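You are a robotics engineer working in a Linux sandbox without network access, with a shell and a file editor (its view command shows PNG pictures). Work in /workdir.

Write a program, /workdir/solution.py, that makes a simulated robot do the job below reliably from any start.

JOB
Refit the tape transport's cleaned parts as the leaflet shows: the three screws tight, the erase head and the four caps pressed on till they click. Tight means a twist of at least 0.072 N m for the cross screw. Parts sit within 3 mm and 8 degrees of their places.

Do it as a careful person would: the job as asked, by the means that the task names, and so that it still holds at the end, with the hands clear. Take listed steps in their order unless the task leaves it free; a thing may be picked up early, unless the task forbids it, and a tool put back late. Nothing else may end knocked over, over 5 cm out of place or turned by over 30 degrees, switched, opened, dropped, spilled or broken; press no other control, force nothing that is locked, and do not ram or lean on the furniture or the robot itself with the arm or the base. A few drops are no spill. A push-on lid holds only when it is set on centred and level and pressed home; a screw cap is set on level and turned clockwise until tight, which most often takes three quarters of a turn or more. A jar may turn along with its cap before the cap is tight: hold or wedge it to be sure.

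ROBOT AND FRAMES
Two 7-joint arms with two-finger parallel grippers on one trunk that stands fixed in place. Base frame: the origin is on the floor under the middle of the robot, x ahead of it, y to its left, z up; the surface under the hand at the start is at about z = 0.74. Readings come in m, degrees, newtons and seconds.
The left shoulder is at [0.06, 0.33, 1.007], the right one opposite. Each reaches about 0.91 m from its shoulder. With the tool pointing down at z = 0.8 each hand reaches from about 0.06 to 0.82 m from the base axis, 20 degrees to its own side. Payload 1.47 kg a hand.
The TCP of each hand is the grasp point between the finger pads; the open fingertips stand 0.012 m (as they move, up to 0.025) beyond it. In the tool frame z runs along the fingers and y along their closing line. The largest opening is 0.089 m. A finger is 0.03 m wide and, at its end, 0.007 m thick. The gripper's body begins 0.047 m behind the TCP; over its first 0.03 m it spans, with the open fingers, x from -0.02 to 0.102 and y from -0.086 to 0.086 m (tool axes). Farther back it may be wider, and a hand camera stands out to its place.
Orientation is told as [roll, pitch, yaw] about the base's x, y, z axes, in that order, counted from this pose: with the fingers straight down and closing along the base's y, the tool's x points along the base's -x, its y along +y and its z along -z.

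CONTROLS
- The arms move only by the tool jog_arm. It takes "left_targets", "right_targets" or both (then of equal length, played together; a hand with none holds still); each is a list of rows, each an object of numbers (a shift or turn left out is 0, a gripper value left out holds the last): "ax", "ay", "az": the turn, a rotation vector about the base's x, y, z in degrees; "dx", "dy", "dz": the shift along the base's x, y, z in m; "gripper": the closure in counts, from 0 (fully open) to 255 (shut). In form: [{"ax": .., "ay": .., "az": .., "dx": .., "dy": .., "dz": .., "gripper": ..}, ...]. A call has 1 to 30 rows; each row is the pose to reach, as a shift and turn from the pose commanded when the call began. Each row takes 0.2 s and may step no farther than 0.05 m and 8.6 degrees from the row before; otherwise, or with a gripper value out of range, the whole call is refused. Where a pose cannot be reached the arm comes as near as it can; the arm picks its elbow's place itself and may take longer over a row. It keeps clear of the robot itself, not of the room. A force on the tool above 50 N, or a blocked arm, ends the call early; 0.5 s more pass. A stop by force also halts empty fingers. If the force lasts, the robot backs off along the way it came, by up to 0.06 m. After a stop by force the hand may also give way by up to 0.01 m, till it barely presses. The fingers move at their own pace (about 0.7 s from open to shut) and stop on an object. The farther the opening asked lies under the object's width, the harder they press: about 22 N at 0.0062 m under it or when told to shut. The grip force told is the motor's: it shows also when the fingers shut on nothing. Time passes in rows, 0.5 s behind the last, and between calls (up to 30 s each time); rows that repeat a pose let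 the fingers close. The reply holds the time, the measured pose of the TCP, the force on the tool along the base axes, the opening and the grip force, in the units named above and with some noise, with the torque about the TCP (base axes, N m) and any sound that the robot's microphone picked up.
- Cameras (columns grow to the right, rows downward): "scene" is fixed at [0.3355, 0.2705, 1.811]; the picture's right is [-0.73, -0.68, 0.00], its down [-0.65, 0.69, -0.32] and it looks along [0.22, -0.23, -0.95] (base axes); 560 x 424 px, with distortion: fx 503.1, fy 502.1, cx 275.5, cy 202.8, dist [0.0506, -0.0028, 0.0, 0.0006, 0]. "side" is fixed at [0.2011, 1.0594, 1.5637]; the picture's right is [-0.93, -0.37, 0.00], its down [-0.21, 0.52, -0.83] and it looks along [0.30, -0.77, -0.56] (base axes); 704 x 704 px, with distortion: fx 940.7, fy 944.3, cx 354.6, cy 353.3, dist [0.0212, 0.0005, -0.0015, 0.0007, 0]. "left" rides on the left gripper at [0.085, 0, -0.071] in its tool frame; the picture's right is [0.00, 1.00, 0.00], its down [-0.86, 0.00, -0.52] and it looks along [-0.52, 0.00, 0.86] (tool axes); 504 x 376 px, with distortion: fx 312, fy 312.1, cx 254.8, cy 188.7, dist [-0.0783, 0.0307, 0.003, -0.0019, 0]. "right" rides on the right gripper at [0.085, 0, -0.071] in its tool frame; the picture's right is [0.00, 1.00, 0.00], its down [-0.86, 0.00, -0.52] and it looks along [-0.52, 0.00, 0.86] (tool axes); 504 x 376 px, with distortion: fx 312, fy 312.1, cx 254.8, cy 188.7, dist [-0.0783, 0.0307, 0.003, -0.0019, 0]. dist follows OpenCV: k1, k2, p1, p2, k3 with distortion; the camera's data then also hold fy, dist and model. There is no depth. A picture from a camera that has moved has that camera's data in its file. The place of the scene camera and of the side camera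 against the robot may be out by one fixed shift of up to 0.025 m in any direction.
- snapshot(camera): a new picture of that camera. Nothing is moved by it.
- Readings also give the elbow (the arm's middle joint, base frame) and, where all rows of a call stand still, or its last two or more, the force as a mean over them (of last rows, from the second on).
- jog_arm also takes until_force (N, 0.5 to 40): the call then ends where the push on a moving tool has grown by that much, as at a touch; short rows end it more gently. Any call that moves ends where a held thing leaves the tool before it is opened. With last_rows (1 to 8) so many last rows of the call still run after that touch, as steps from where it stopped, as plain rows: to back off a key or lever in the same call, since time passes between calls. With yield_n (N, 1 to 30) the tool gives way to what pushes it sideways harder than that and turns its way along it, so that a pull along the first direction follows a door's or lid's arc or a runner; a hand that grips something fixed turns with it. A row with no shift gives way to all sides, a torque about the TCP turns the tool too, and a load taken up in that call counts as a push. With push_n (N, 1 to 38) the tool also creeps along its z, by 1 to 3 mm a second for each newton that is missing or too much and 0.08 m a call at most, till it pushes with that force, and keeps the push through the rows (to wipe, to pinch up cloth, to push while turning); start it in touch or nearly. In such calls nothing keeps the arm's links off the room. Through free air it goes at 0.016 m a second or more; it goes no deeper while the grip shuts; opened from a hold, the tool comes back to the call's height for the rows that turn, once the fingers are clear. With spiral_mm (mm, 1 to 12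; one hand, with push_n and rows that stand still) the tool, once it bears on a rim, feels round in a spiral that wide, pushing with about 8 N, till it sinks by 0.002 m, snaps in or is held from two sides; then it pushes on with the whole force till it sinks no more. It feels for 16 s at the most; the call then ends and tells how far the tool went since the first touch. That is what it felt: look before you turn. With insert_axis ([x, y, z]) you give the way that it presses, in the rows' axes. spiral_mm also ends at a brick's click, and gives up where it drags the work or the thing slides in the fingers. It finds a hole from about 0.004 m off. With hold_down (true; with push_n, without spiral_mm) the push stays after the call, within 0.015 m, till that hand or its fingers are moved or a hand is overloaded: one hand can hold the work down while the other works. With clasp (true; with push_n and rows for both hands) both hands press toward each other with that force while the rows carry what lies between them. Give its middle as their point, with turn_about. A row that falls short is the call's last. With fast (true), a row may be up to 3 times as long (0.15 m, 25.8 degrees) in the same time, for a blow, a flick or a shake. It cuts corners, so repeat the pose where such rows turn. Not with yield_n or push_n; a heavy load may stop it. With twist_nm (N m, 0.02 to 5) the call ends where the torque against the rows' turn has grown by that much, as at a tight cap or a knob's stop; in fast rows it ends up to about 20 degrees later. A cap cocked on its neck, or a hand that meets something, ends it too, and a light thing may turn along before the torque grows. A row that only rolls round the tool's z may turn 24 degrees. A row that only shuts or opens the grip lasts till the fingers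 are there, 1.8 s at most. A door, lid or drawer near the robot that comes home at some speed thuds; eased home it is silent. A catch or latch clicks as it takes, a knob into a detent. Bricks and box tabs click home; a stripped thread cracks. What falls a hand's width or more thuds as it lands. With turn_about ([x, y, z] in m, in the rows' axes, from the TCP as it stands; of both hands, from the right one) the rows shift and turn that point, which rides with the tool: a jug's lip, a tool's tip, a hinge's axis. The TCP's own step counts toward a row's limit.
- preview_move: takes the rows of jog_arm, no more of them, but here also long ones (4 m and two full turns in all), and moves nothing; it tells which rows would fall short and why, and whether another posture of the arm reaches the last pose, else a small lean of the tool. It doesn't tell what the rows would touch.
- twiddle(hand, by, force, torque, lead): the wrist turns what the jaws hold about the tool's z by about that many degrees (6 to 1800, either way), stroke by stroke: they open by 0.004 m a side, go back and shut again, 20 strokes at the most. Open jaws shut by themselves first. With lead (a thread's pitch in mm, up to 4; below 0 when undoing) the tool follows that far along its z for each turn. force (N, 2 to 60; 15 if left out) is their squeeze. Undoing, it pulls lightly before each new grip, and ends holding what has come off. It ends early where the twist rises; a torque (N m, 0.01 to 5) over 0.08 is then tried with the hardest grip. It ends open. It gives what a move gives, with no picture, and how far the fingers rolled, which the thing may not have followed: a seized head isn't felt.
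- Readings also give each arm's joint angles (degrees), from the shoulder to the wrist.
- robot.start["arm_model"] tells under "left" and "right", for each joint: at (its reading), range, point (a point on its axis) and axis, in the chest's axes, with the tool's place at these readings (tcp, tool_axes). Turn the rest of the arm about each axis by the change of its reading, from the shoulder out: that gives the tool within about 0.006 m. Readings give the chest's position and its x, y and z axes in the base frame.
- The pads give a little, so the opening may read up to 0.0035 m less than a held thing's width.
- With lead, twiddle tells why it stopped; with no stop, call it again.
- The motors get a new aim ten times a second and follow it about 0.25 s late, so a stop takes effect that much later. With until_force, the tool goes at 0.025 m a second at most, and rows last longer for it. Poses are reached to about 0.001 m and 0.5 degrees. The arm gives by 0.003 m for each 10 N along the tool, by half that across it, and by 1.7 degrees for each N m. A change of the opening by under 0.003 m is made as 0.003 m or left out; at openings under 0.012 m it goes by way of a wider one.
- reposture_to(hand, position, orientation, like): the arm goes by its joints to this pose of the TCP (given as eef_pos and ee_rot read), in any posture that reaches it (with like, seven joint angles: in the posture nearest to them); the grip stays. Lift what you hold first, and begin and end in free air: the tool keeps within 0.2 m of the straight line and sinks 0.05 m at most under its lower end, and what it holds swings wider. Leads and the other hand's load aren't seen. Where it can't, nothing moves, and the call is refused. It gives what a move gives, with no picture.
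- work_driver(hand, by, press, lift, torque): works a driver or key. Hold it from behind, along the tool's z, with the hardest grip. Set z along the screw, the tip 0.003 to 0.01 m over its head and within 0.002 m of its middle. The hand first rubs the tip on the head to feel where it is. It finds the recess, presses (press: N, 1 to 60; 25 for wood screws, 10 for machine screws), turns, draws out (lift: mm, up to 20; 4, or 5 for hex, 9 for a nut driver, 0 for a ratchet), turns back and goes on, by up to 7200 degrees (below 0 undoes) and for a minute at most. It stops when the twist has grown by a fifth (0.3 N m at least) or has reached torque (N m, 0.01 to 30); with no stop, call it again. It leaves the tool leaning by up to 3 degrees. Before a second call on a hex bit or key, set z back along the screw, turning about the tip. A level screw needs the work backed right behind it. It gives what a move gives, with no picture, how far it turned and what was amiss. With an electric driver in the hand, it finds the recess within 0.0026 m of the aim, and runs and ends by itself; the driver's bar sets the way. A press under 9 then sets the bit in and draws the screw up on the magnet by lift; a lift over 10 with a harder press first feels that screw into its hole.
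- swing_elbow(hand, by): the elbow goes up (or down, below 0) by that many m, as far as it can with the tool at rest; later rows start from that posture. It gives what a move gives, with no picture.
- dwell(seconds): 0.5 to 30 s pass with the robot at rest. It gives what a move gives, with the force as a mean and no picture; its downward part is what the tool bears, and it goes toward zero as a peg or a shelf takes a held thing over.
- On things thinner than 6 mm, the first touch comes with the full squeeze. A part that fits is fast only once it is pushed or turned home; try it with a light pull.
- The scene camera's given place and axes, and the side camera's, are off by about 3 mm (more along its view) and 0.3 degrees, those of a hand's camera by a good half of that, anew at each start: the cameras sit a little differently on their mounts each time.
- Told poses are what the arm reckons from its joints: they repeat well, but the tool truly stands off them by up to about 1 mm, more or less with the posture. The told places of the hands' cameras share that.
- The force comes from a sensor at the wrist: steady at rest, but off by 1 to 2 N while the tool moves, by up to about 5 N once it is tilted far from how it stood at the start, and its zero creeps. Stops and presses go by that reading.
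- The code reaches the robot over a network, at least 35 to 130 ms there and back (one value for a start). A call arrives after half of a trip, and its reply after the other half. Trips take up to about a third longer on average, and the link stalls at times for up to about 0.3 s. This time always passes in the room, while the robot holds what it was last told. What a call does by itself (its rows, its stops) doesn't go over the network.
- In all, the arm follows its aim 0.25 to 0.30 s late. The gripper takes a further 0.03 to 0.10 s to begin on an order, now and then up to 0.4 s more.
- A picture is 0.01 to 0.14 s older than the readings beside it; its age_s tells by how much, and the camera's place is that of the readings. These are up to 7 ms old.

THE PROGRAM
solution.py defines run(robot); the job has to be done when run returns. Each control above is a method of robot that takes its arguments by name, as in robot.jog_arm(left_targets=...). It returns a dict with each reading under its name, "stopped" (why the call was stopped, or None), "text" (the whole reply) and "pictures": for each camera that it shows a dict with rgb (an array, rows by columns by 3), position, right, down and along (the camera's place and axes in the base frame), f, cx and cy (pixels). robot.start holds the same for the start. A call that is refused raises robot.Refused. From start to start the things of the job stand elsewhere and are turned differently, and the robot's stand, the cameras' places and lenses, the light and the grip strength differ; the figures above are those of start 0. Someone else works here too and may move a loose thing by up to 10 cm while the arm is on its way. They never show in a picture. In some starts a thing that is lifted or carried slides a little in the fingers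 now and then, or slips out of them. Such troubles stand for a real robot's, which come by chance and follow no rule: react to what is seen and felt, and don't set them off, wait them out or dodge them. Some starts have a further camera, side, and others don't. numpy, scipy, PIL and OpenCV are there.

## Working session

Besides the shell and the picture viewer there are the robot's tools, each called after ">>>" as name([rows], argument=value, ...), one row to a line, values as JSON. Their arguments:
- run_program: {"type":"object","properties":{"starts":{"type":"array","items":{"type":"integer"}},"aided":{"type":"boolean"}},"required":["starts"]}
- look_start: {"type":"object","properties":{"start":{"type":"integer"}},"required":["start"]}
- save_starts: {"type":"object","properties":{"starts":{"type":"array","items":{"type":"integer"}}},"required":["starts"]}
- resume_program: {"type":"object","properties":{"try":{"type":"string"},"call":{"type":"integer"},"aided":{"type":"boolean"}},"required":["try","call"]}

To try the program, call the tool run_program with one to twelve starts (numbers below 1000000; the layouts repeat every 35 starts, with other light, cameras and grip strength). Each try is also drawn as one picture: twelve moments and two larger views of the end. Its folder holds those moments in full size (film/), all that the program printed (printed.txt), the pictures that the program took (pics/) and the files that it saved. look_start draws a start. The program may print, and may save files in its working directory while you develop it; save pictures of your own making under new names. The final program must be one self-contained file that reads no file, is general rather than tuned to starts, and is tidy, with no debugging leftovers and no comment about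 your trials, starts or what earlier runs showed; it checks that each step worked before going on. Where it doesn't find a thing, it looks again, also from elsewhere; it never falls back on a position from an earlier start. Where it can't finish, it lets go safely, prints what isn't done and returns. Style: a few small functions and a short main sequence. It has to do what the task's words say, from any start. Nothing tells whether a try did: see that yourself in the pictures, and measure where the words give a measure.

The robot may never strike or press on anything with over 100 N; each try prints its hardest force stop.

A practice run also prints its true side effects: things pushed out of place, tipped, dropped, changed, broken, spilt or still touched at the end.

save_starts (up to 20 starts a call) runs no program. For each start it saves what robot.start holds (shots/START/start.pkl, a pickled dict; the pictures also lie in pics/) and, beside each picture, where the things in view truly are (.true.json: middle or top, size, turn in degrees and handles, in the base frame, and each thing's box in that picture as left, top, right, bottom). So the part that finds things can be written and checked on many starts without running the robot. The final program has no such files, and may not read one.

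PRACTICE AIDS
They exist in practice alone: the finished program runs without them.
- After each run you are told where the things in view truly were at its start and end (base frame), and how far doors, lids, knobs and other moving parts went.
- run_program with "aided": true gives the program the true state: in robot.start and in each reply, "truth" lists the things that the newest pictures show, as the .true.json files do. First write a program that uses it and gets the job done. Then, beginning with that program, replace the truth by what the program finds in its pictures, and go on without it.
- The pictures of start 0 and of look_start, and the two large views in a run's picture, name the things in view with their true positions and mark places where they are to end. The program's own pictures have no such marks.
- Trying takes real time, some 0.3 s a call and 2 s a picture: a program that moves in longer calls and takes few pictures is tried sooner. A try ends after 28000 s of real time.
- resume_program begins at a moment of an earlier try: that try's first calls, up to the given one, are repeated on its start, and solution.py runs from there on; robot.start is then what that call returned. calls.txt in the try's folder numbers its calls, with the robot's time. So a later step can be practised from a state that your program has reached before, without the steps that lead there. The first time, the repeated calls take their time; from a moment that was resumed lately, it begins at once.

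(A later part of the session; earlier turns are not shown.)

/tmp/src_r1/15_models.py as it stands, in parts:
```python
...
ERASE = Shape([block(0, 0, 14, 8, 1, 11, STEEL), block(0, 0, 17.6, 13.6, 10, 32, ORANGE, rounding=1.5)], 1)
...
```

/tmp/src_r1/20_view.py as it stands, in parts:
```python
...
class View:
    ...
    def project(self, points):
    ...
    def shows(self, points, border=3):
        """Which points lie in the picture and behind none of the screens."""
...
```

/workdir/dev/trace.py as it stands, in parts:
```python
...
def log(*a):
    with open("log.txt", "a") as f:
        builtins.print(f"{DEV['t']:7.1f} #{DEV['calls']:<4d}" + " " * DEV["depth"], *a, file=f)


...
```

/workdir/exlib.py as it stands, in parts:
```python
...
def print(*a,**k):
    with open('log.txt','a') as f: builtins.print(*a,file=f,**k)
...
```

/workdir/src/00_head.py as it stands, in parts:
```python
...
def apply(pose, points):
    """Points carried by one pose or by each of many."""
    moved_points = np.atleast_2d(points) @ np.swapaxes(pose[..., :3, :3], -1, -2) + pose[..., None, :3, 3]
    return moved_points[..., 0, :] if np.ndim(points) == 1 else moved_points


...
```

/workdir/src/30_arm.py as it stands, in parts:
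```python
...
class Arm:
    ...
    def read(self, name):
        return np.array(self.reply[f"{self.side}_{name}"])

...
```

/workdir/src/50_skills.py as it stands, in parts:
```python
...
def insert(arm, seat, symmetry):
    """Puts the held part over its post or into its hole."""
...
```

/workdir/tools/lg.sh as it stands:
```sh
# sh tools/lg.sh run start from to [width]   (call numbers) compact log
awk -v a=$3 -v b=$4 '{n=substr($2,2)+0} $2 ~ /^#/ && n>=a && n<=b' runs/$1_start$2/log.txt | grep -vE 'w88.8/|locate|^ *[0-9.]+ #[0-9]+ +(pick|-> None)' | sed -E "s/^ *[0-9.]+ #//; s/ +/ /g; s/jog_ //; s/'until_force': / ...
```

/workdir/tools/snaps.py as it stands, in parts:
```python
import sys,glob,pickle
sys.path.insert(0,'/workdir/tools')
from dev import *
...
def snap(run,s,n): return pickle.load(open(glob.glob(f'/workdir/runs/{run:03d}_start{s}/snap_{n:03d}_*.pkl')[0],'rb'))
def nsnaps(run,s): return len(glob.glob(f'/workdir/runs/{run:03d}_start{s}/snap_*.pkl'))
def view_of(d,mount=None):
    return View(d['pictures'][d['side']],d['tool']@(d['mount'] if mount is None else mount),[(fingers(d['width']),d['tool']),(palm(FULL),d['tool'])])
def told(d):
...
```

View /workdir/runs/028_start5/film.png

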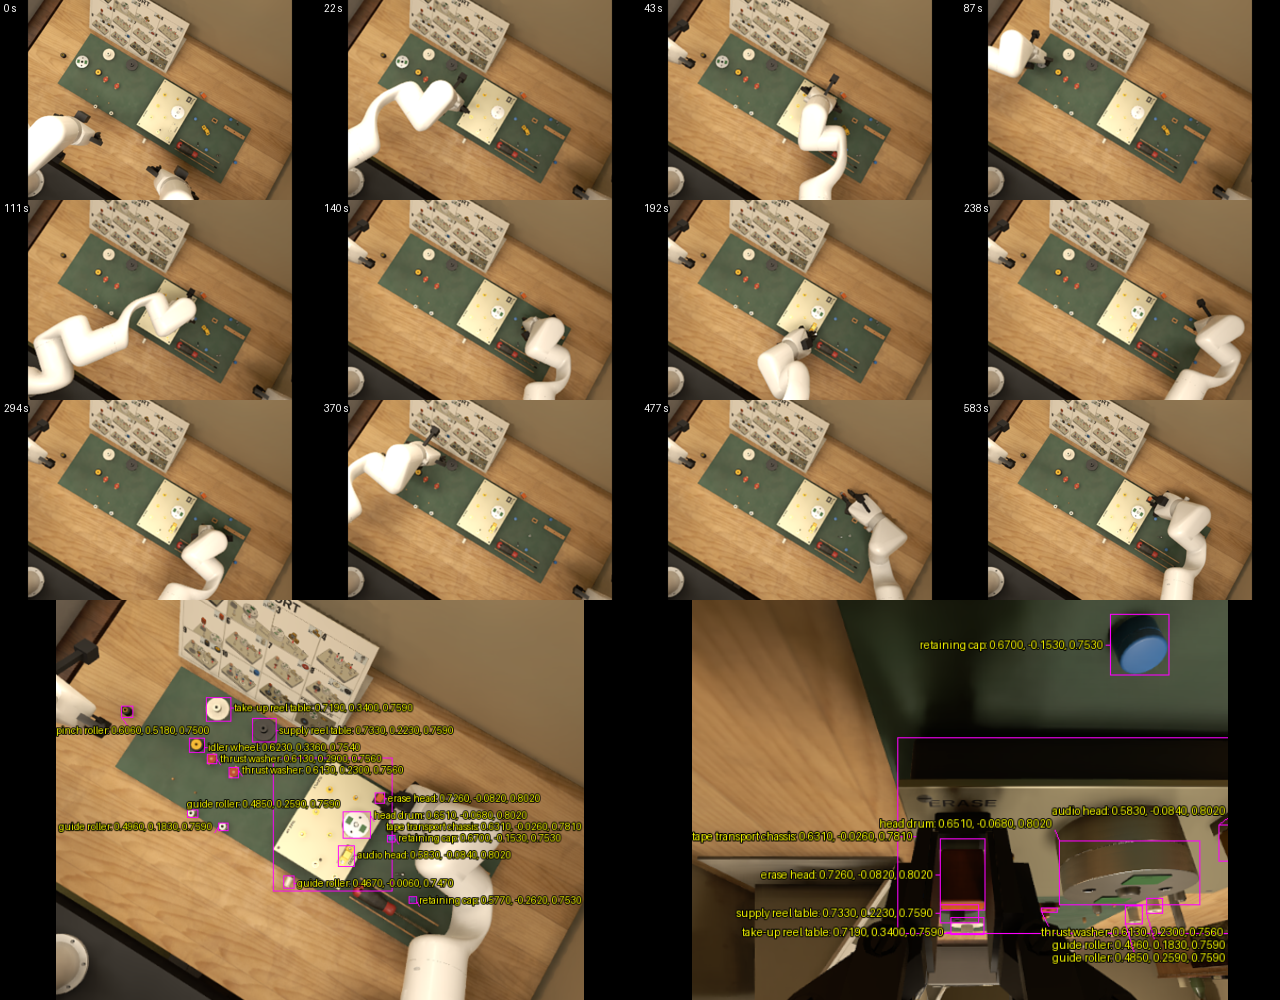

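```bash
cd /workdir; awk '$2>=194 && $2<=203 || $2>=259 && $2<=281' runs/028_start5/moves.txt | sed 's/, /,/g' | cut -c1-190; echo; grep -n "leant\|blocked" runs/028_start*/log.txt | grep -v start5 | cut -c1-330 | head -20; python - <<'EOF'
import sys; sys.path.insert(0,'tools')
from snaps import *
for s in (5,15,26): print(s, snap(28,s,14)['bench']['mat'][:3,3])
EOF
```

```text
315.9 195 r jog_arm 30 [611.3,-215.5,825.8,-146.2,-42.8,73.7] [-0.3,50.8,-7.6,74.0,46.2,93.0,-108.0] [-0.5,0.3,-0.2] 0.0177 873
317.9 196 r jog_arm 7 [621.3,-219.1,825.6,179.3,-67.7,119.6] [-10.3,65.8,2.7,55.4,47.8,106.0,-134.6] [-0.3,0.2,-0.1] 0.0177 877
319.1 197 r jog_arm 3 [621.8,-219.1,807.4,179.4,-67.7,119.5] [-10.3,68.2,2.8,54.0,47.4,105.3,-135.3] [-0.5,0.3,0.0] 0.0177 880
321.7 198 r jog_arm 10 [621.6,-219.2,775.5,179.4,-67.7,119.5] [-10.3,72.4,3.2,51.4,46.8,104.1,-136.4] [-0.6,0.2,0.1] 0.0177 884
323.5 199 r jog_arm 6 [621.6,-219.1,771.4,179.4,-67.7,119.5] [-10.3,73.1,3.2,50.7,46.7,104.0,-136.5] [-0.4,0.0,0.4] 0.0177 892
324.7 200 r jog_arm 2 [621.6,-219.1,771.5,179.4,-67.7,119.5] [-10.3,73.1,3.2,50.7,46.7,104.0,-136.5] [-0.5,0.1,0.3] 0.0087 902
326.1 201 r jog_arm 4 [621.9,-219.3,807.1,179.3,-67.7,119.6] [-9.5,68.2,1.2,53.8,48.7,105.8,-135.7] [-0.4,0.4,-0.1] 0.0087 907
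328.6 202 r jog_arm 30 [632.9,-194.7,874.2,-141.1,-47.6,71.6] [-3.5,56.3,-2.9,59.5,47.9,102.5,-101.4] [-0.4,0.2,-0.1] 0.0 918
333.1 203 r jog_arm 19 [585.7,-359.5,930.8,-179.9,0.2,0.0] [30.3,15.6,-36.8,107.0,10.7,61.1,-10.8] [-0.1,0.2,-0.8] 0.0887 926
434.6 259 r jog_arm 2 [608.2,-206.6,773.2,-179.9,0.0,119.8] [-8.9,35.2,24.0,105.5,-19.9,43.5,-94.0] [-0.2,0.1,0.1] 0.0136 1193
435.8 260 r jog_arm 3 [608.4,-206.7,802.7,-179.9,0.0,119.7] [-9.9,32.0,25.4,105.2,-18.2,46.9,-95.1] [-0.5,-0.1,-0.8] 0.0136 1197
438.8 261 r jog_arm 11 [566.3,-230.6,825.5,-179.7,-20.0,79.6] [-25.9,20.6,32.5,122.5,14.6,35.9,-86.8] [-0.5,0.1,-0.5] 0.0884 1203
440.0 262 r jog_arm 3 [566.2,-230.2,797.5,-179.6,-20.0,79.6] [-24.8,24.4,31.4,123.0,13.4,31.9,-87.0] [-0.5,-0.2,-0.5] 0.0884 1205
441.8 264 r jog_arm 5 [644.6,-244.4,825.1,-179.6,-19.9,79.7] [-21.2,33.2,27.5,103.1,7.2,43.1,-83.0] [-0.4,0.0,-0.4] 0.0884 1209
443.0 265 r jog_arm 3 [644.5,-244.1,797.6,-179.6,-20.0,79.6] [-20.7,36.1,26.9,103.7,6.6,39.8,-83.5] [-0.5,-0.1,-0.6] 0.0884 1211
447.3 267 r jog_arm 13 [620.4,-227.4,808.9,179.9,-67.5,115.5] [-32.6,72.0,42.9,63.4,16.0,90.5,-122.0] [-0.7,0.2,-0.3] 0.0171 1222
448.5 268 r jog_arm 3 [620.4,-227.6,808.7,180.0,-67.6,115.5] [-32.6,72.1,42.9,63.3,16.0,90.6,-122.0] [-0.6,0.1,-0.4] 0.0171 1224
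449.7 269 r jog_arm 3 [620.4,-227.5,808.7,180.0,-67.6,115.5] [-32.6,72.1,42.9,63.3,16.0,90.6,-122.0] [-0.7,0.0,-0.4] 0.0171 1226
450.9 270 r jog_arm 3 [620.8,-228.7,808.0,180.0,-67.5,115.6] [-32.5,72.3,42.8,62.9,15.9,90.9,-122.0] [-0.5,0.1,-0.2] 0.0171 1229
453.6 271 r jog_arm 10 [621.8,-232.8,776.9,-179.7,-67.5,114.9] [-31.5,75.9,41.7,60.3,14.9,90.3,-123.5] [-0.8,0.3,1.1] 0.0171 1238
455.0 272 r jog_arm 10 [619.4,-227.5,806.1,-179.5,-67.8,115.1] [-32.4,72.5,42.8,63.1,15.9,90.8,-122.0] [-0.5,0.2,-0.4] 0.0171 1243
456.1 273 r jog_arm 8 [617.8,-227.3,803.3,-179.7,-66.7,115.3] [-32.7,71.5,42.6,64.8,15.6,89.4,-122.3] [-0.4,0.2,-0.2] 0.0887 1245
458.2 274 r jog_arm 8 [616.2,-222.7,869.1,-179.5,-66.9,115.6] [-34.5,65.0,45.1,67.5,17.9,92.0,-118.6] [-0.5,0.0,-0.3] 0.0887 1249
459.4 275 r jog_arm 3 [616.3,-222.7,869.2,-179.5,-66.9,115.6] [-34.5,65.0,45.2,67.5,17.9,92.0,-118.6] [-0.5,0.1,-0.5] 0.0887 1251
460.6 276 r jog_arm 3 [616.1,-222.5,869.0,-179.2,-66.9,115.2] [-34.6,64.9,45.2,67.7,17.9,91.9,-118.5] [-0.5,0.2,-0.4] 0.0887 1253
461.9 277 r jog_arm 3 [618.1,-225.5,871.9,-179.5,-66.8,115.6] [-34.3,65.2,45.1,66.3,17.7,92.8,-118.4] [-0.8,0.2,-0.4] 0.0887 1255
462.8 278 r jog_arm 23 [614.7,-223.5,869.4,-177.3,-66.7,113.5] [-34.4,64.7,44.9,67.7,17.9,92.1,-117.8] [-0.8,0.2,-0.3] 0.0887 1257
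467.4 279 r jog_arm 19 [740.8,-113.3,849.4,180.0,-20.1,39.8] [7.7,43.3,11.0,81.4,1.4,37.6,-26.2] [-0.8,0.0,-1.0] 0.0887 1266
468.8 280 r jog_arm 4 [741.0,-113.7,817.4,180.0,-20.1,39.8] [7.8,46.2,10.9,82.0,1.3,34.1,-26.6] [-0.5,0.1,-0.6] 0.0887 1269

runs/028_start15/log.txt:19:  103.5 #53     . R jog_ 27 {} [655.4, -244.3, 810.7] F[0.4, -0.6, 0.6] T[0.04, 0.06, 0.02] w26.4/0.0 the right forearm leant on something, up to 16 N | stops so far: 1 | stopped in row 24 (right hand): the arm was blocked (forearm on something outside); the commanded pose is now the measured one
runs/028_start15/log.txt:20:  103.5 #53     !! Trouble the right arm stopped: stopped in row 24 (right hand): the arm was blocked (forearm on something outside); the commanded pose is now the measured one 
runs/028_start15/log.txt:22:  104.6 #54     . R jog_ 7 {} [655.9, -245.4, 823.0] F[0.3, -0.7, 0.7] T[0.04, 0.05, 0.0] w26.4/0.1 the right forearm leant on something, up to 17 N | stops so far: 2 | stopped in row 3 (right hand): the arm was blocked; the commanded pose is now the measured one
runs/028_start15/log.txt:23:  104.6 #54     !! Trouble the right arm stopped: stopped in row 3 (right hand): the arm was blocked; the commanded pose is now the measured one 
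runs/028_start15/log.txt:24:  104.6 #54   STEP FAILED Trouble('the right arm stopped: stopped in row 3 (right hand): the arm was blocked; the commanded pose is now the measured one')
5 [0.6245 0.041  0.7479]
15 [0.6243 0.0402 0.7479]
26 [ 0.6243 -0.0596  0.7479]
```

```bash
cd /workdir; awk '$2>=44 && $2<=58' runs/028_start15/moves.txt | sed 's/, /,/g' | cut -c1-190; sh tools/lg.sh 028 15 46 56 260;  awk '$2>=108 && $2<=122' runs/028_start26/moves.txt | sed 's/, /,/g' | cut -c1-190; sh tools/lg.sh 028 26 104 170 260 | grep -v "fit CH"
```

```text
57.5 44 r jog_arm 4 [708.7,-365.8,912.9,-179.9,-22.0,-0.0] [-7.9,23.7,5.0,102.9,-0.9,31.6,-3.0] [0.7,0.2,-0.1] 0.0888 115
59.6 45 r jog_arm 3 [709.0,-366.5,912.9,-179.9,-22.0,-0.0] [-8.0,23.7,5.0,102.7,-0.9,31.6,-3.2] [0.9,0.1,-0.3] 0.0888 117
91.9 47 r jog_arm 7 [606.0,-251.8,801.2,-179.9,-19.9,-39.9] [26.7,23.9,-16.0,120.8,-22.0,25.4,71.6] [0.3,0.5,0.2] 0.0888 221
93.1 48 r jog_arm 3 [606.2,-252.2,801.4,-179.9,-19.9,-39.8] [26.6,23.9,-16.0,120.8,-21.9,25.4,71.5] [0.5,0.3,0.0] 0.0888 224
94.3 50 r jog_arm 2 [656.7,-189.8,800.9,179.9,-19.8,-39.9] [28.3,33.7,-12.7,104.1,-17.9,33.6,72.4] [0.4,0.0,0.0] 0.0888 228
95.6 51 r jog_arm 3 [656.5,-190.1,801.2,-179.9,-19.9,-39.8] [28.3,33.6,-12.8,104.3,-17.9,33.3,72.3] [0.7,0.2,-0.2] 0.0888 230
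103.5 53 r jog_arm 27 [655.4,-244.3,810.7,-158.1,-41.0,64.4] [-41.0,56.2,47.8,88.7,7.7,57.4,-83.0] [0.4,-0.6,0.6] 0.0264 247
104.6 54 r jog_arm 7 [655.9,-245.4,823.0,-158.1,-40.9,64.1] [-41.4,54.9,48.3,88.8,8.1,58.2,-82.3] [0.3,-0.7,0.7] 0.0264 250
108.4 55 r jog_arm 14 [519.8,209.2,849.0,180.0,-20.0,80.2] [26.7,46.2,27.9,81.1,-12.6,40.2,-27.8] [0.6,-0.6,0.2] 0.0888 257
109.8 56 r jog_arm 4 [520.2,209.0,803.9,-179.9,-20.0,80.2] [27.5,50.2,26.5,81.9,-13.7,35.4,-27.8] [0.5,-0.3,0.2] 0.0888 260
111.3 58 r jog_arm 2 [440.4,223.1,804.2,180.0,-20.1,80.2] [31.6,42.6,25.9,95.4,-14.7,28.2,-19.7] [0.4,0.0,0.2] 0.0888 265
46 stock v 2 chassis [592.2,36.4,779.3,0,0,-179.6] missing [] cpu 31
46 choose_worker .
46 -> (L,[0,0,0]) 
46 refit . erase head
46 inspect . erase head [652.6,-238.9,754.8]
52 -> <erase head [649.6,-222.3,754.7,90,0,9.2] [0.45,2.41,1]> 
52 plan . <erase head [649.6,-222.3,754.7,90,0,9.2] [0.45,2.41,1]> (erase head) 0
52 -> (R,[655.5,-258.7,775.3,-180,-60,99.2],<erase head [0.6,0,42.2,150,0,-90] []>,0.0176,0.0266,erase head) 
53 . R 27 {} [655.4,-244.3,810.7] F[0.4,-0.6,0.6] w26.4/0.0 the right forearm leant on something,up to 16 N | stops so far: 1 | the arm was blocked (forearm on something outside); the commanded pose is now the measured one
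53 !! Trouble the right arm stopped: the arm was blocked (forearm on something outside); the commanded pose is now the measured one 
53 recover .
54 . R 7 {} [655.9,-245.4,823] F[0.3,-0.7,0.7] w26.4/0.1 the right forearm leant on something,up to 17 N | stops so far: 2 | the arm was blocked; the commanded pose is now the measured one
54 !! Trouble the right arm stopped: the arm was blocked; the commanded pose is now the measured one 
54 STEP FAILED Trouble('the right arm stopped: the arm was blocked; the commanded pose is now the measured one')
54 refit . left guide
54 inspect . guide roller [486.3,242.5,758.7]
195.8 108 r jog_arm 3 [729.5,-262.0,793.6,179.8,-20.0,-20.0] [18.1,41.4,-12.5,94.9,-3.9,27.0,33.2] [-0.3,-0.1,-0.5] 0.0888 484
197.8 110 r jog_arm 6 [756.6,-185.9,825.0,179.8,-19.9,-20.0] [23.4,46.2,-12.6,80.4,-4.3,38.0,38.9] [-0.7,-0.2,-0.4] 0.0888 489
199.3 111 r jog_arm 4 [756.7,-186.6,793.5,179.8,-20.0,-20.0] [23.2,49.1,-12.5,80.8,-4.2,34.6,39.5] [-0.4,0.1,-0.7] 0.0888 493
207.7 113 r jog_arm 8 [781.6,-232.7,805.5,-179.8,-7.7,7.4] [6.8,58.4,1.5,56.9,-1.2,57.1,0.7] [0.1,0.4,-0.3] 0.0228 516
208.9 114 r jog_arm 3 [781.5,-233.0,805.4,-179.9,-7.7,7.3] [6.9,58.3,1.4,56.9,-1.3,57.1,0.8] [0.0,0.1,-0.5] 0.0228 519
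211.6 115 r jog_arm 10 [781.7,-232.5,773.1,-179.9,-7.7,7.3] [6.9,61.1,1.3,57.3,-1.3,53.9,0.9] [0.0,0.1,-0.4] 0.0228 524
213.4 116 r jog_arm 6 [782.0,-232.5,768.8,-179.9,-7.7,7.3] [7.0,61.6,1.3,57.2,-1.3,53.6,0.9] [0.1,0.0,-0.5] 0.0228 529
214.6 117 r jog_arm 2 [782.0,-232.4,768.8,-179.9,-7.7,7.3] [6.9,61.6,1.3,57.2,-1.3,53.5,0.9] [0.2,0.1,-0.4] 0.0137 532
216.1 118 r jog_arm 4 [782.0,-232.4,805.1,-179.9,-7.7,7.3] [6.9,58.5,1.4,56.8,-1.3,57.0,0.9] [-0.1,0.3,-0.5] 0.0137 537
220.7 119 r jog_arm 20 [433.2,11.1,850.5,179.9,-7.7,120.1] [6.4,17.4,34.9,119.9,-3.2,44.3,-77.8] [0.6,-0.2,-0.7] 0.0 554
222.2 120 r jog_arm 4 [433.0,11.6,870.0,179.8,-7.7,120.0] [5.9,15.2,35.6,118.9,-1.7,47.1,-78.5] [0.4,0.0,-0.6] 0.0 557
226.1 121 r jog_arm 16 [585.0,-457.5,929.4,-179.9,0.0,0.0] [-17.4,15.3,4.1,104.0,-1.1,60.8,-13.0] [0.3,-0.1,-0.6] 0.0888 564
227.3 122 r jog_arm 3 [584.9,-457.9,929.7,180.0,-0.1,0.2] [-17.4,15.2,4.1,104.1,-1.2,60.7,-13.0] [0.1,-0.3,-0.4] 0.0888 567
104 fit idler wheel v[22,23] moved [0.1,-0.3,1.4,0,-0.1,-0.5] agree 0.71 n410
104 -> [690.8,-60,781.2,-0.1,0.1,94.4] 
104 height 1.3673599094420341 aside 0.29234029321138316
104 refit . idler cap
104 inspect . retaining cap [769.5,-233.6,746.9]
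112 -> <retaining cap [763.6,-234.9,746.8,180,-90,7.3] [0.46,2.49,1]> 
112 plan . <retaining cap [763.6,-234.9,746.8,180,-90,7.3] [0.46,2.49,1]> (idler cap) 0
112 -> (R,[782.1,-232.5,769.2,180,-7.5,7.3],<retaining cap [-21.4,0,19.8,0,82.5,0] []>,0.0137,0.0227,[442.7,-4.7,746.9,-120,90,0]) cpu 5
115 . R 10 {uf5} [781.7,-232.5,773.1] F[0,0.1,-0.4] w22.8/0.0 
116 . R 6 {uf3} [782,-232.5,768.8] F[0.1,0,-0.5] w22.8/0.1 
117 . R 2 {} [782,-232.4,768.8] F[0.2,0.1,-0.4] w13.7/28.3 
118 lay_down R [442.7,-4.7,746.9,-60,-90,0]
119 . R 20 {} [433.2,11.1,850.5] F[0.6,-0.2,-0.7] w0.0/22.5 the held thing left the tool; the commanded pose is now the measured one
119 !! Trouble the right arm stopped: the held thing left the tool; the commanded pose is now the measured one 
119 recover .
120 survey .
158 stock v 26 chassis [644.2,-63.6,779.7,0.1,0,94.9] missing [] cpu 26
158 inspect . retaining cap [789.9,-58.1,745.6]
166 -> <retaining cap [789.4,-57.9,751,-180,0,164] [0.59,2.49,1]> 
166 plan . <retaining cap [789.4,-57.9,751,-180,0,164] [0.59,2.49,1]> ([434.6,0,748.1,180,82.5,180],[437.3,-4.7,748.1,-180,82.5,-120],[442.7,-4.7,748.1,180,82.5,-60],[445.4,0,748.1,180,82.5,0],[442.7,4.7,748.1,180,82.5,60],[437.3,4.7,748.1,180,82.5,120]) 0.5
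166 !! OutOfReach no hand can get at the retaining cap 
166 make_room . <retaining cap [789.4,-57.9,751,-180,0,164] [0.59,2.49,1]>
166 recover .
167 survey .
```

```bash
cd /workdir; F='fit CHASSIS\|sight_seat\|misfit\|w88'; sh tools/lg.sh 028 0 73 149 200 | grep -v "$F" | cut -c1-200; sh tools/lg.sh 028 0 314 386 200 | grep -v "$F"; sh tools/lg.sh 028 2 339 356 200 | grep -v "$F";  sh tools/lg.sh 028 7 46 138 200 | grep -v "$F"
```

```text
73 fit head drum v[17,18] moved [0.3,-0.2,-0.2,-0.1,-0.1,-0.1] agree 0.62 n643
73 -> [649.3,-25.6,795,0.1,-0.1,-69.5] 
73 height -0.20494471323373453 aside 0.3617819433398847
73 refit . left drum screw
73 inspect . screw [773.9,-321.1,743.3]
81 -> <screw [772.2,-330.4,742,0,-82.5,-100.3] [0.33,2.1,1]> 
81 plan . <screw [772.2,-330.4,742,0,-82.5,-100.3] [0.33,2.1,1]> (left drum screw) 0
81 !! OutOfReach no hand can get at the screw 
81 make_room . <screw [772.2,-330.4,742,0,-82.5,-100.3] [0.33,2.1,1]>
81 recover .
82 inspect . screw [773.9,-321,743.3]
88 -> <screw [772.3,-330.5,742.1,0,-82.5,-100.1] [0.31,1.96,1]> 
88 plan . <screw [772.3,-330.5,742.1,0,-82.5,-100.1] [0.31,1.96,1]> (left drum screw) 0.5
88 !! OutOfReach no hand can get at the screw 
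88 make_room . <screw [772.3,-330.5,742.1,0,-82.5,-100.1] [0.31,1.96,1]>
88 recover .
89 survey .
127 stock v 23 chassis [616.6,-58.8,779.4,0,0,-69.4] missing [] cpu 26
127 !! Trouble no hand can get at the screw 
127 STEP FAILED Trouble(OutOfReach('no hand can get at the screw'))
127 choose_worker .
127 -> (R,[0,0,0]) 
127 tighten_screws . R
127 inspect . screwdriver [532.9,-338.1,760.9]
135 -> <screwdriver [533.3,-440.1,755.3,0,86.9,90] [0.38,2.09,1]> 
138 . R 10 {uf5} [533.1,-270.5,783.3] F[0.3,0.2,-0.1] w43.9/0.1 
139 . R 6 {uf3} [533.2,-270.7,778.8] F[-0.1,0.1,-0.1] w43.9/0.0 
140 . R 2 {} [533.3,-270.6,779] F[0.1,0.2,0] w33.6/22.4 
141 stow_driver . ()
144 sight_driver R .
144 fit BLADE v[37] moved [-1.6,1.7,-4.6,1.6,0.1,-0.4] agree 0.69 n26
144 -> [169,1.6,18.9,-177.2,-88.4,177.7] 
144 lay_down R [532.7,-440.2,754.5,0,86.9,90.3]
147 . R 10 {uf4} [532.5,-271.5,778.6] F[-0.1,0.2,-0.2] w33.6/21.8 FORCE
148 . R 2 {} [532.5,-271.5,778.6] F[0.1,0.1,-0.2] w38.4/0.2 
149 refit . erase head
149 inspect . erase head [778.7,-393.4,746.8]
314 fit thrust washer v[61,62] moved [-0.4,0.2,1.4,0,0,0.1] agree 0.65 n240
314 -> [551.8,-20.8,781.3,0,0,-69.3] 
314 height 1.4002405450832534 aside 0.42870058660349425
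314 refit . take-up washer
314 inspect . thrust washer [613,190.2,755.9]
320 -> <thrust washer [612.9,190.2,754.8,0,0,-86.9] [0.53,2.98,1]> 
320 plan . <thrust washer [612.9,190.2,754.8,0,0,-86.9] [0.53,2.98,1]> (take-up washer) 0
320 -> (L,[612.9,190.2,778.2,180,0,-11.9],<thrust washer [0,0,23.4,180,0,180] []>,0.022,0.031,take-up washer) 
323 . L 10 {uf5} [613.2,190.2,782.3] F[0,0.1,0.4] w30.4/0.1 
324 . L 6 {uf3} [613.1,190.1,777.5] F[0.2,0.2,0.6] w30.4/0.1 
325 . L 2 {} [613.1,190.2,777.4] F[0.2,0,0.5] w21.6/22.0 
326 insert L take-up washer [0,0,0,0,0,-150]
329 fit thrust washer v[65] moved [0,0.1,0.1,-1.8,-2.3,0] agree 0.57 n111
329 !! Trouble the left arm has no free way 
329 recover .
330 lay_down L [610.1,240,748.5,0,2.9,-180]
333 . L 10 {uf4} [610.2,239.8,772.9] F[0.4,0.1,0.7] w21.6/21.8 FORCE
334 . L 2 {} [610.1,239.8,772.9] F[0.3,0,0.3] w26.5/0.1 
335 inspect . thrust washer [610,240,749.5]
341 -> <thrust washer [609.9,239.4,747.9,0,0,0.4] [0.54,2.89,1]> 
341 plan . <thrust washer [609.9,239.4,747.9,0,0,0.4] [0.54,2.89,1]> (take-up washer) 0.5
341 -> (L,[609.9,239.4,773.2,-180,0,-14.6],<thrust washer [0,0,25.4,180,0,180] []>,0.022,0.031,take-up washer) 
342 . L 2 {} [610.1,239.3,808.4] F[0.7,0.1,0.3] w31.3/0.0 
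344 . L 10 {uf5} [609.9,239.5,777.5] F[0.2,0,0.4] w31.3/0.2 
345 . L 6 {uf3} [610,239.7,772.5] F[0.3,0.2,0.7] w31.3/0.1 FORCE
346 . L 2 {} [610.3,239.2,774] F[0.3,0.2,3.3] w0.0/15.9 
347 . L 2 {} [609.8,239.2,772.6] F[0.3,-0.1,0.7] w30.8/0.2 
347 !! Trouble the fingers did not find the thrust washer 
347 recover .
348 survey .
386 stock v 68 chassis [616.8,-58.9,779.3,0.1,0,-69.4] missing [] cpu 20
386 !! Trouble the fingers did not find the thrust washer 
386 STEP FAILED Trouble(Trouble('the fingers did not find the thrust washer'))
386 refit . supply reel
386 inspect . supply reel [702.8,130,758.8]
339 stock v 70 chassis [663.4,-159.7,779.6,0.1,0,-90] missing [] cpu 26
339 !! Trouble the fingers did not find the screwdriver 
339 STEP FAILED Trouble(Trouble('the fingers did not find the screwdriver'))
339 refit . erase head
339 inspect . erase head [784.5,-561.8,748.8]
347 -> <erase head [777.4,-577.1,748.7,-59.7,90,6.6] [0.39,2.16,1]> 
347 plan . <erase head [777.4,-577.1,748.7,-59.7,90,6.6] [0.39,2.16,1]> (erase head) 0
347 !! OutOfReach no hand can get at the erase head 
347 make_room . <erase head [777.4,-577.1,748.7,-59.7,90,6.6] [0.39,2.16,1]>
347 recover .
348 inspect . erase head [784.1,-562,748.7]
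354 -> <erase head [777.6,-577.1,748.7,-78.6,90,-12.2] [0.41,2.19,1]> 
354 plan . <erase head [777.6,-577.1,748.7,-78.6,90,-12.2] [0.41,2.19,1]> (erase head) 0.5
354 !! OutOfReach no hand can get at the erase head 
354 make_room . <erase head [777.6,-577.1,748.7,-78.6,90,-12.2] [0.41,2.19,1]>
354 recover .
355 survey .
46 stock v 2 chassis [663,-159.8,779.6,-0.1,0,-90] missing [] cpu 29
46 choose_worker .
46 -> (R,[0,0,0]) 
46 refit . erase head
46 inspect . erase head [750.9,-438.7,754.6]
52 -> <erase head [740.8,-425.7,754.6,90,0,37.1] [0.44,1.75,1]> 
52 plan . <erase head [740.8,-425.7,754.6,90,0,37.1] [0.44,1.75,1]> (erase head) 0
52 -> (R,[751.4,-439.7,779.4,-180,-15,-52.9],<erase head [-23.4,0,19.4,-75,0,-90] []>,0.0176,0.0266,[525.7,181.8,754.7,90,0,120]) cpu 8
55 . R 10 {uf5} [751.2,-439.5,783.4] F[0.3,0.4,-0.3] w26.5/0.1 
56 . R 6 {uf3} [751.1,-439.8,779] F[0.4,0.5,-0.1] w26.5/0.1 
57 . R 2 {} [751.1,-439.8,779.2] F[0.2,0.6,-0.1] w18.1/27.6 
58 lay_down R [525.7,181.8,754.7,90,0,120]
61 . R 10 {uf4} [540.8,190.5,780.8] F[0.1,0.2,0] w18.1/28.0 FORCE
62 . R 2 {} [540.7,190.5,780.8] F[0,0.2,-0.1] w22.8/0.0 
63 inspect . erase head [540,190,754.7]
69 -> <erase head [526.2,181.9,754.7,90,0,120.2] [0.4,2.63,1]> 
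69 plan . <erase head [526.2,181.9,754.7,90,0,120.2] [0.4,2.63,1]> (erase head) 0
69 -> (L,[558,200.5,775.2,-180,-60,-149.8],<erase head [0.6,0,42.2,150,0,-90] []>,0.0176,0.0266,erase head) 
74 . L 10 {uf5} [557.6,200.6,779.1] F[0.7,0,-0.3] w26.7/0.2 
75 . L 6 {uf3} [557.8,200.6,774.5] F[0.6,0.1,-0.3] w26.7/0.0 
76 . L 2 {} [557.9,200.6,774.6] F[0.6,0.2,0] w18.1/28.1 
77 . L 4 {} [557.9,200.5,810.8] F[0.6,0.2,-0.4] w0.0/22.7 the held thing left the tool; the commanded pose is now the measured one
77 !! Trouble the left arm stopped: the held thing left the tool; the commanded pose is now the measured one 
77 recover .
78 survey .
116 stock v 18 chassis [662.9,-159.8,779.6,0,0,-90] missing [] cpu 24
116 inspect . erase head [539.9,190.7,754.7]
122 -> <erase head [525.2,182.3,754.7,90,0,120.5] [0.39,2.47,1]> 
122 plan . <erase head [525.2,182.3,754.7,90,0,120.5] [0.39,2.47,1]> (erase head) 0.5
122 -> (L,[557,201,775.3,-180,-60,-149.5],<erase head [0.6,0,42.2,150,0,-90] []>,0.0176,0.0266,erase head) 
127 . L 10 {uf5} [556.5,201.1,779.9] F[0.3,0.1,-0.2] w26.7/0.1 
128 . L 6 {uf3} [556.7,201.3,775.4] F[0.6,0.1,-0.1] w26.7/0.2 
129 . L 2 {} [556.7,201.2,774.7] F[0.5,0.2,0.1] w18.1/28.0 
130 insert L erase head [0,0,0,0,0,0]
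133 fit erase head v[32] moved [0.3,0.1,-0.4,0.1,-1.4,-0.2] agree 0.45 n159
133 feel_in L [699.5,-65,817.8,-179.9,28.6,-179.9] erase head
135 . L 14 {uf9} [699.8,-65.4,822.1] F[1.5,0.5,0.2] w18.1/27.9 FORCE
135 probe [ 0.0005 -0.0004 0.0044]
135 push_home L
136 . L 17 {uf16} [699.6,-65.2,816.8] F[0.9,0.8,1.6] w18.1/27.7 heard: snap | FORCE
137 . L 2 {} [698.4,-63.9,816.5] F[0.3,0.8,0.1] w22.8/0.1 
138 refit . left guide
138 inspect . guide roller [471.3,52.7,747.8]
```

```bash
cd /workdir; F='fit CHASSIS\|sight_seat\|misfit\|w88\|uf9\|10 {uf5}'; sh tools/lg.sh 028 26 205 374 200 | grep -v "$F" | cut -c1-170;  sh tools/lg.sh 028 3 355 420 200 | grep -v "$F" | head -12
```

```text
205 stock v 40 chassis [644,-63.5,779.6,0,0,95] missing [] cpu 28
205 !! Trouble no hand can get at the retaining cap 
205 STEP FAILED Trouble(OutOfReach('no hand can get at the retaining cap'))
205 refit . pinch cap
205 inspect . retaining cap [792.9,-409,745.4]
213 -> <retaining cap [793,-409.7,750.9,180,0,-165.6] [0.52,1.89,1]> 
213 plan . <retaining cap [793,-409.7,750.9,180,0,-165.6] [0.52,1.89,1]> ([434.6,0,748.1,180,82.5,180],[437.3,-4.7,748.1,-180,82.5,-120],[442.7,-4.7,748.1,180,82.5,-60],[
213 -> (R,[787,-399,766.8,180,-60,-60.6],<retaining cap [-7.7,0,18.6,0,-60,0] []>,0.0137,0.0227,[442.5,4.4,750.3,180,67.5,60]) cpu 7
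217 . R 6 {uf3} [787,-398.9,766.4] F[-2,-1.9,-2.8] w22.8/0.0 
218 . R 2 {} [786.9,-399.2,766.5] F[-1.8,-2.1,-2.8] w13.9/28.1 
219 lay_down R [442.5,4.4,750.3,180,67.5,60]
222 . R 10 {uf4} [447.7,12.7,767.5] F[0,-0.9,-0.3] w13.9/27.8 FORCE
223 . R 2 {} [447.6,12.7,767.5] F[0.1,-0.7,-0.7] w18.7/0.1 
224 inspect . retaining cap [440,0,748.2]
230 -> <retaining cap [448.3,1.6,746.9,180,-90,149.8] [0.28,2.58,1]> 
230 plan . <retaining cap [448.3,1.6,746.9,180,-90,149.8] [0.28,2.58,1]> (pinch cap) 0
230 -> (R,[427.3,13.8,766,-180,-67.5,-30.2],<retaining cap [-8.4,0,29.8,180,-22.5,180] []>,0.0137,0.0227,pinch cap) 
234 . R 6 {uf3} [428.1,14.1,764.9] F[-2.3,-0.3,-2.9] w22.3/0.1 
235 . R 2 {} [428.1,14.1,765] F[-2.2,-0.3,-3] w11.3/28.0 
236 insert R pinch cap [0,0,0,0,0,-135]
240 fit retaining cap v[56] moved [-0.1,0.2,-0.2,1,1.2,0] agree 0.36 n37
240 feel_in R [609.2,46.5,824.1,-179.9,23.9,140] pinch cap
242 probe [0.0016 0.0006 0.0096]
248 probe [0.0003 0.0004 0.0095]
250 probe [ 0.0007 -0.0003 0.0096]
256 probe [0.0002 0.0016 0.0097]
258 probe [-0.0001 0.0016 0.0097]
260 probe [-0.0003 0.0007 0.0093]
262 probe [ 0.0011 -0.0011 0.0094]
264 probe [0.0002 0.0007 0.0097]
266 probe [-0.0001 0.0002 0.0094]
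269 probe [-0.0011 0.0012 0.0096]
271 probe [ 0.0006 -0.0006 0.0097]
273 probe [ 0.0001 -0.0003 0.0094]
275 probe [ 0.0006 -0.0007 0.0098]
277 probe [ 0.0001 -0.0002 0.0095]
277 !! Trouble the pinch cap does not go in 
277 recover .
278 lay_down R [442.7,-4.7,746.9,-120,90,0]
282 . R 10 {uf4} [430.7,15.9,764.8] F[-1.9,-2.6,-2.5] w10.8/27.6 FORCE
283 . R 2 {} [430.7,15.9,764.8] F[-2.2,-2.4,-3] w15.1/0.2 
284 inspect . retaining cap [789.8,-58,745.6]
290 -> <retaining cap [789.4,-58.1,750.9,180,0,177.9] [0.58,2.56,1]> 
290 plan . <retaining cap [789.4,-58.1,750.9,180,0,177.9] [0.58,2.56,1]> ([434.6,-50,748.1,180,82.5,180],[437.3,-54.7,748.1,-180,82.5,-120],[442.7,-54.7,748.1,180,82.5,-6
290 -> (R,[789.3,-58.2,770.1,-180,-30,72.9],<retaining cap [-9.5,0,16.7,0,-30,0] []>,0.0137,0.0227,[440,-50,751,180,0,0]) cpu 10
294 . R 6 {uf3} [789.6,-58.4,770] F[0.3,1.6,-0.8] w22.3/0.0 
295 . R 2 {} [789.6,-58.4,770] F[0.3,1.6,-0.8] w13.9/27.8 
296 lay_down R [440,-50,751,180,0,135]
299 . R 10 {uf4} [440.5,-49.8,770.1] F[0.7,-0.2,-0.7] w13.9/27.6 FORCE
300 . R 2 {} [440.4,-49.8,770.1] F[0.7,-0.1,-1.2] w18.7/0.0 
301 inspect . retaining cap [440,-50,745.5]
307 -> <retaining cap [439.9,-49.4,751,180,0,-9.2] [0.59,2.29,1]> 
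307 plan . <retaining cap [439.9,-49.4,751,180,0,-9.2] [0.59,2.29,1]> ([434.6,-50,748.1,180,82.5,180],[437.3,-54.7,748.1,-180,82.5,-120],[442.7,-54.7,748.1,180,82.5,-60],
307 -> (L,[449.2,-57,767.1,-180,0,-39.2],<retaining cap [-12,0,16.1,0,0,0] []>,0.0137,0.0227,[532.5,285.6,758.2,180,67.5,-60]) cpu 3
313 . L 6 {uf3} [449.2,-57.1,765.9] F[0.3,0.5,-0.7] w22.3/0.0 
314 . L 2 {} [449.2,-57.1,766] F[0.4,0.4,-0.7] w13.9/27.8 
315 lay_down L [532.5,285.6,758.2,180,-67.5,120]
318 . L 10 {uf4} [536.6,277.8,773.5] F[0.5,0.5,1] w13.7/28.2 FORCE
319 . L 2 {} [536.6,277.8,773.5] F[0.5,0.5,0.1] w18.5/0.1 
320 inspect . retaining cap [530,290,756.1]
326 -> <retaining cap [535.2,280.2,754.8,0,-90,-60.3] [0.48,2.95,1]> 
326 plan . <retaining cap [535.2,280.2,754.8,0,-90,-60.3] [0.48,2.95,1]> (pinch cap) 0.5
326 -> (L,[524.4,299,775.7,180,-60,-60.3],<retaining cap [-7.2,0,29.3,180,-30,180] []>,0.0137,0.0227,pinch cap) 
330 . L 6 {uf3} [524.4,298.5,774.9] F[1.3,0.1,-0.8] w22.8/0.0 
331 . L 2 {} [524.6,299.5,775.1] F[1,-0.1,-0.4] w13.9/27.9 
332 insert L pinch cap [0,0,0,0,0,150]
335 fit retaining cap v[63] moved [-0.4,0.1,-0.1,-0.9,0.4,0] agree 0.51 n72
335 feel_in L [632.4,51.9,822.1,-179.9,29.1,64.8] pinch cap
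337 probe [-0.0002 0.0003 0.0019]
337 push_home L
338 . L 2 {} [632.1,52.1,825] F[0.9,0.2,-0.7] w18.7/0.1 
339 refit . erase head
339 inspect . erase head [599.8,-288,754.6]
347 -> <erase head [587.8,-277.2,754.6,90,0,47.2] [0.4,1.42,1]> 
347 plan . <erase head [587.8,-277.2,754.6,90,0,47.2] [0.4,1.42,1]> (erase head) 0
347 -> (R,[612.4,-300,777.3,180,30,-42.8],<erase head [-17.7,0,36.4,-120,0,-90] []>,0.0176,0.0266,[440,-50,739,0,0,0]) cpu 10
351 . R 6 {uf3} [612.3,-299.7,777.1] F[0.3,0.2,0.5] w26.4/0.2 
352 . R 2 {} [612.5,-300.9,777.2] F[-0.9,-1.6,2.2] w18.0/28.1 
353 lay_down R [440,-50,739,0,0,0]
356 . R 10 {uf4} [439.7,-26.9,773] F[-1.8,-3.7,-1.8] w18.0/27.9 FORCE
357 . R 2 {} [439.7,-26.9,773] F[-1.8,-3.5,-2.6] w22.8/0.0 
358 inspect . erase head [440,-50,755.5]
364 -> <erase head [439.7,-49.3,739,0,0,-1.2] [0.42,2.79,1]> 
364 plan . <erase head [439.7,-49.3,739,0,0,-1.2] [0.42,2.79,1]> (erase head) 0
364 -> (R,[439.7,-46.9,779.9,180,7.5,88.8],<erase head [3,0,40.8,172.5,0,-90] []>,0.0176,0.0266,erase head) 
368 . R 6 {uf3} [439.6,-46,779.1] F[-0.2,-0.5,-0.1] w26.9/0.1 
369 . R 2 {} [439.5,-46,779.1] F[-0.3,-0.5,0] w18.0/28.1 
370 insert R erase head [0,0,0,0,0,0]
373 fit erase head v[68] moved [-0.3,0.1,0.4,0,-0.2,0] agree 0.39 n155
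373 feel_in R [599.6,-162.7,819.1,-180,7.8,4.8] erase head
374 !! TimeUp Traceback (most recent call last):
374 end; real 1987 cpu 159
355 fit supply reel v[68,69] moved [-0.1,-0.1,1.6,0,0,-0.3] agree 0.59 n484
355 -> [576.8,-42.2,783.6,0,-0.1,3.7] 
355 height 1.6172891030202807 aside 0.12467072406105292
355 refit . take-up reel
355 inspect . take-up reel [702.8,275.7,759.2]
361 survey .
400 stock v 72 chassis [631.7,8.4,778.7,0.1,0,3.9] missing [] cpu 22
400 inspect . take-up reel [684.4,204.3,759]
408 -> <take-up reel [683.7,204.3,747.6,0,0,48.5] [0.62,2.73,1]> 
408 -> <take-up reel [683.7,204.3,747.6,0,0,48.5] [0.62,2.73,1]> cpu 25
408 plan . <take-up reel [683.7,204.3,747.6,0,0,48.5] [0.62,2.73,1]> (take-up reel) 0
408 -> (L,[681,204.8,785.4,-180,-7.5,-11.5],<take-up reel [-2.2,0,37.9,180,7.5,180] []>,0.0191,0.0281,take-up reel) 
```

```bash
cd /workdir
grep -c "left the tool" runs/026_start*/log.txt | tr '\n' ' '; sh tools/lg.sh 028 5 278 360 200 | grep -v "w88\|fit CH" | sed 's/hardest press.*//' | cut -c1-150 | head -50; python - <<'EOF'
import sys; sys.path.insert(0,'/workdir/tools')
from snaps import *
import re
ims=[]
for s in (0,2,3,5,6,7,12,15,26,31,1):
    L=open(f'runs/028_start{s}/log.txt').read()
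    for n in range(nsnaps(28,s)):
        d=snap(28,s,n)
        if 'bench' not in d or d['held']: continue
        for name,p in d['bench']['loose']:
            if name=='erase head':
                v=view_of(d); c=apply(p,ERASE.middle)
                if np.linalg.norm(c-v.eye)<.17 and v.shows(c[None],45)[0]:
                    u=v.project(c[None])[0].astype(int); im=cv2.resize(d['pictures'][d['side']]['rgb'][u[1]-42:u[1]+42,u[0]-42:u[0]+42],(168,168),interpolation=cv2.INTER_CUBIC); im=np.uint8(255*(im/255)**.7); cv2.putText(im,f'{s}:{n}',(2,12),0,.45,(255,255,0)); ims.append(im)
ims=ims[:40]
while len(ims)%8: ims.append(ims[0]*0)
cv2.imwrite('v/a.png',np.vstack([np.hstack(ims[i:i+8]) for i in range(0,len(ims),8)])[...,::-1])
EOF
```

```text
runs/026_start0/log.txt:0 runs/026_start1/log.txt:0 runs/026_start12/log.txt:0 runs/026_start13/log.txt:0 runs/026_start15/log.txt:0 runs/026_start20/log.txt:0 runs/026_start3/log.txt:2 runs/026_start4/log.txt:0 runs/026_start5/log.txt:0 runs/026_start6/log.txt:0 runs/026_start7/log.txt:0 runs/026_start9/log.txt:0 278 !! Trouble the right arm stopped: the arm was blocked (forearm on something outside); the commanded pose is now the measured one 
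278 STEP FAILED Trouble('the right arm stopped: the arm was blocked (forearm on something outside); the commanded pose is now the measured one')
278 refit . erase head
278 inspect . erase head [783.2,-128.2,746.8]
284 -> <erase head [788.2,-113.1,746.8,90,0,-18.6] [0.36,2.6,1]> 
284 plan . <erase head [788.2,-113.1,746.8,90,0,-18.6] [0.36,2.6,1]> (erase head) 0
284 -> (R,[777,-146.5,772.2,180,-60,71.4],<erase head [-4.4,0,43.3,150,0,-90] []>,0.0176,0.0266,erase head) 
285 . R 10 {} [777.9,-148.5,808.3] F[-0.5,0,-0.7] w26.7/0.0 
286 . R 3 {} [777.8,-148.3,808.1] F[-0.6,0.1,-0.7] w26.7/0.0 
287 . R 10 {uf5} [777.7,-148.1,776.2] F[-0.7,0.2,-0.6] w26.7/0.1 
288 . R 6 {uf3} [778.2,-148.5,772.7] F[-0.8,0.1,1.7] w26.7/0.2 
289 . R 2 {} [779.3,-150.4,772.3] F[-0.6,0.1,-0.7] w26.7/0.1 
290 . R 2 {} [779.3,-150.3,772.4] F[-0.5,0.1,-0.6] w18.0/27.6 
291 . R 4 {} [779.3,-150.1,808.4] F[-0.6,0,-1.2] w18.0/27.8 
291 insert R erase head [0,0,0,0,0,180]
292 . R 29 {} [727.1,-108.9,850] F[-0.7,0.2,-0.8] w18.0/28.1 
293 . R 3 {} [727.1,-109.1,835] F[-0.5,-0.1,-1] w18.0/28.2 
294 fit erase head v[57] moved [0,0.2,-0.3,1.1,0.1,0] agree 0.45 n159
294 feel_in R [726,-107.8,816.8,-179.8,28.9,-90.3] erase head
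295 . R 3 {} [727.6,-109.8,829.4] F[-0.6,-0.1,-0.8] w18.0/27.8 
296 . R 3 {} [727.3,-109.6,829.1] F[-0.8,0,-1] w18.0/27.5 
297 . R 3 {} [726.4,-108.4,829.4] F[-0.6,0,-1.2] w18.0/28.1 
298 . R 3 {} [726.2,-108.4,829.2] F[-0.6,0,-1] w18.0/27.5 
299 . R 3 {} [726.2,-108.4,829.3] F[-0.6,0.1,-0.9] w18.0/28.0 
300 . R 3 {} [726.1,-108.3,829.3] F[-0.8,0,-0.9] w18.0/27.7 
301 . R 3 {} [726.3,-108.2,829.5] F[-0.8,0,-1] w18.0/27.4 
302 . R 14 {uf9} [726.9,-108.2,827.1] F[-0.6,0.2,-0.4] w18.0/28.3 
302 probe [ 0.0005 -0.0001 0.0105]
303 . R 3 {} [726.7,-107.1,829.1] F[-0.7,0.1,-1.1] w18.0/28.1 
304 . R 3 {} [726.4,-107,829.1] F[-0.7,-0.1,-1] w18.0/27.6 
305 . R 3 {} [726.5,-107,829.1] F[-0.5,0,-1] w18.0/27.6 
306 . R 3 {} [726.5,-106.9,829.3] F[-0.7,0,-1] w18.0/28.5 
307 . R 3 {} [725.8,-107.5,829.8] F[-0.5,0,-1] w18.0/28.6 
308 . R 14 {uf9} [726.2,-108.3,826.7] F[-0.7,0.1,-0.1] w18.0/27.9 
308 probe [ 0.0002 -0.0002 0.01 ]
309 . R 3 {} [725.6,-107.3,829.9] F[-0.6,0.1,-0.9] w18.0/27.5 
310 . R 14 {uf9} [726.3,-107.7,824.1] F[0.6,0.4,-2.1] w18.0/28.2 
310 probe [0. 0.0002 0.0073]
311 . R 3 {} [725.8,-106.8,830.1] F[-0.6,0,-1] w18.0/28.3 
312 . R 3 {} [725.8,-106.7,830.6] F[-0.7,0,-1.1] w18.0/27.9 
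313 . R 3 {} [726.1,-107.4,830.8] F[-0.7,0.1,-1.1] w18.0/28.3 
314 . R 3 {} [726.4,-107.4,830.8] F[-0.7,-0.1,-1] w18.0/27.6 
315 . R 3 {} [726.2,-107.4,830.6] F[-0.7,0,-1] w18.0/27.8 
316 . R 3 {} [726.2,-107.3,830.7] F[-0.6,0,-0.9] w18.0/27.9 
317 . R 3 {} [727,-106.7,830.5] F[-0.6,0,-0.9] w18.0/27.7 
318 . R 14 {uf9} [727.2,-106.9,827.6] F[-0.8,0.2,-0.4] w18.0/28.4 
318 probe [0.0008 0.0012 0.0109]
319 . R 3 {} [726.3,-106.7,830.2] F[-0.7,0,-1.1] w18.0/27.5 
320 . R 3 {} [726.2,-106.7,830.2] F[-0.7,0.1,-1.1] w18.0/28.5 
321 . R 3 {} [726.1,-106.7,829.7] F[-0.4,0,-0.8] w18.0/28.1 
```

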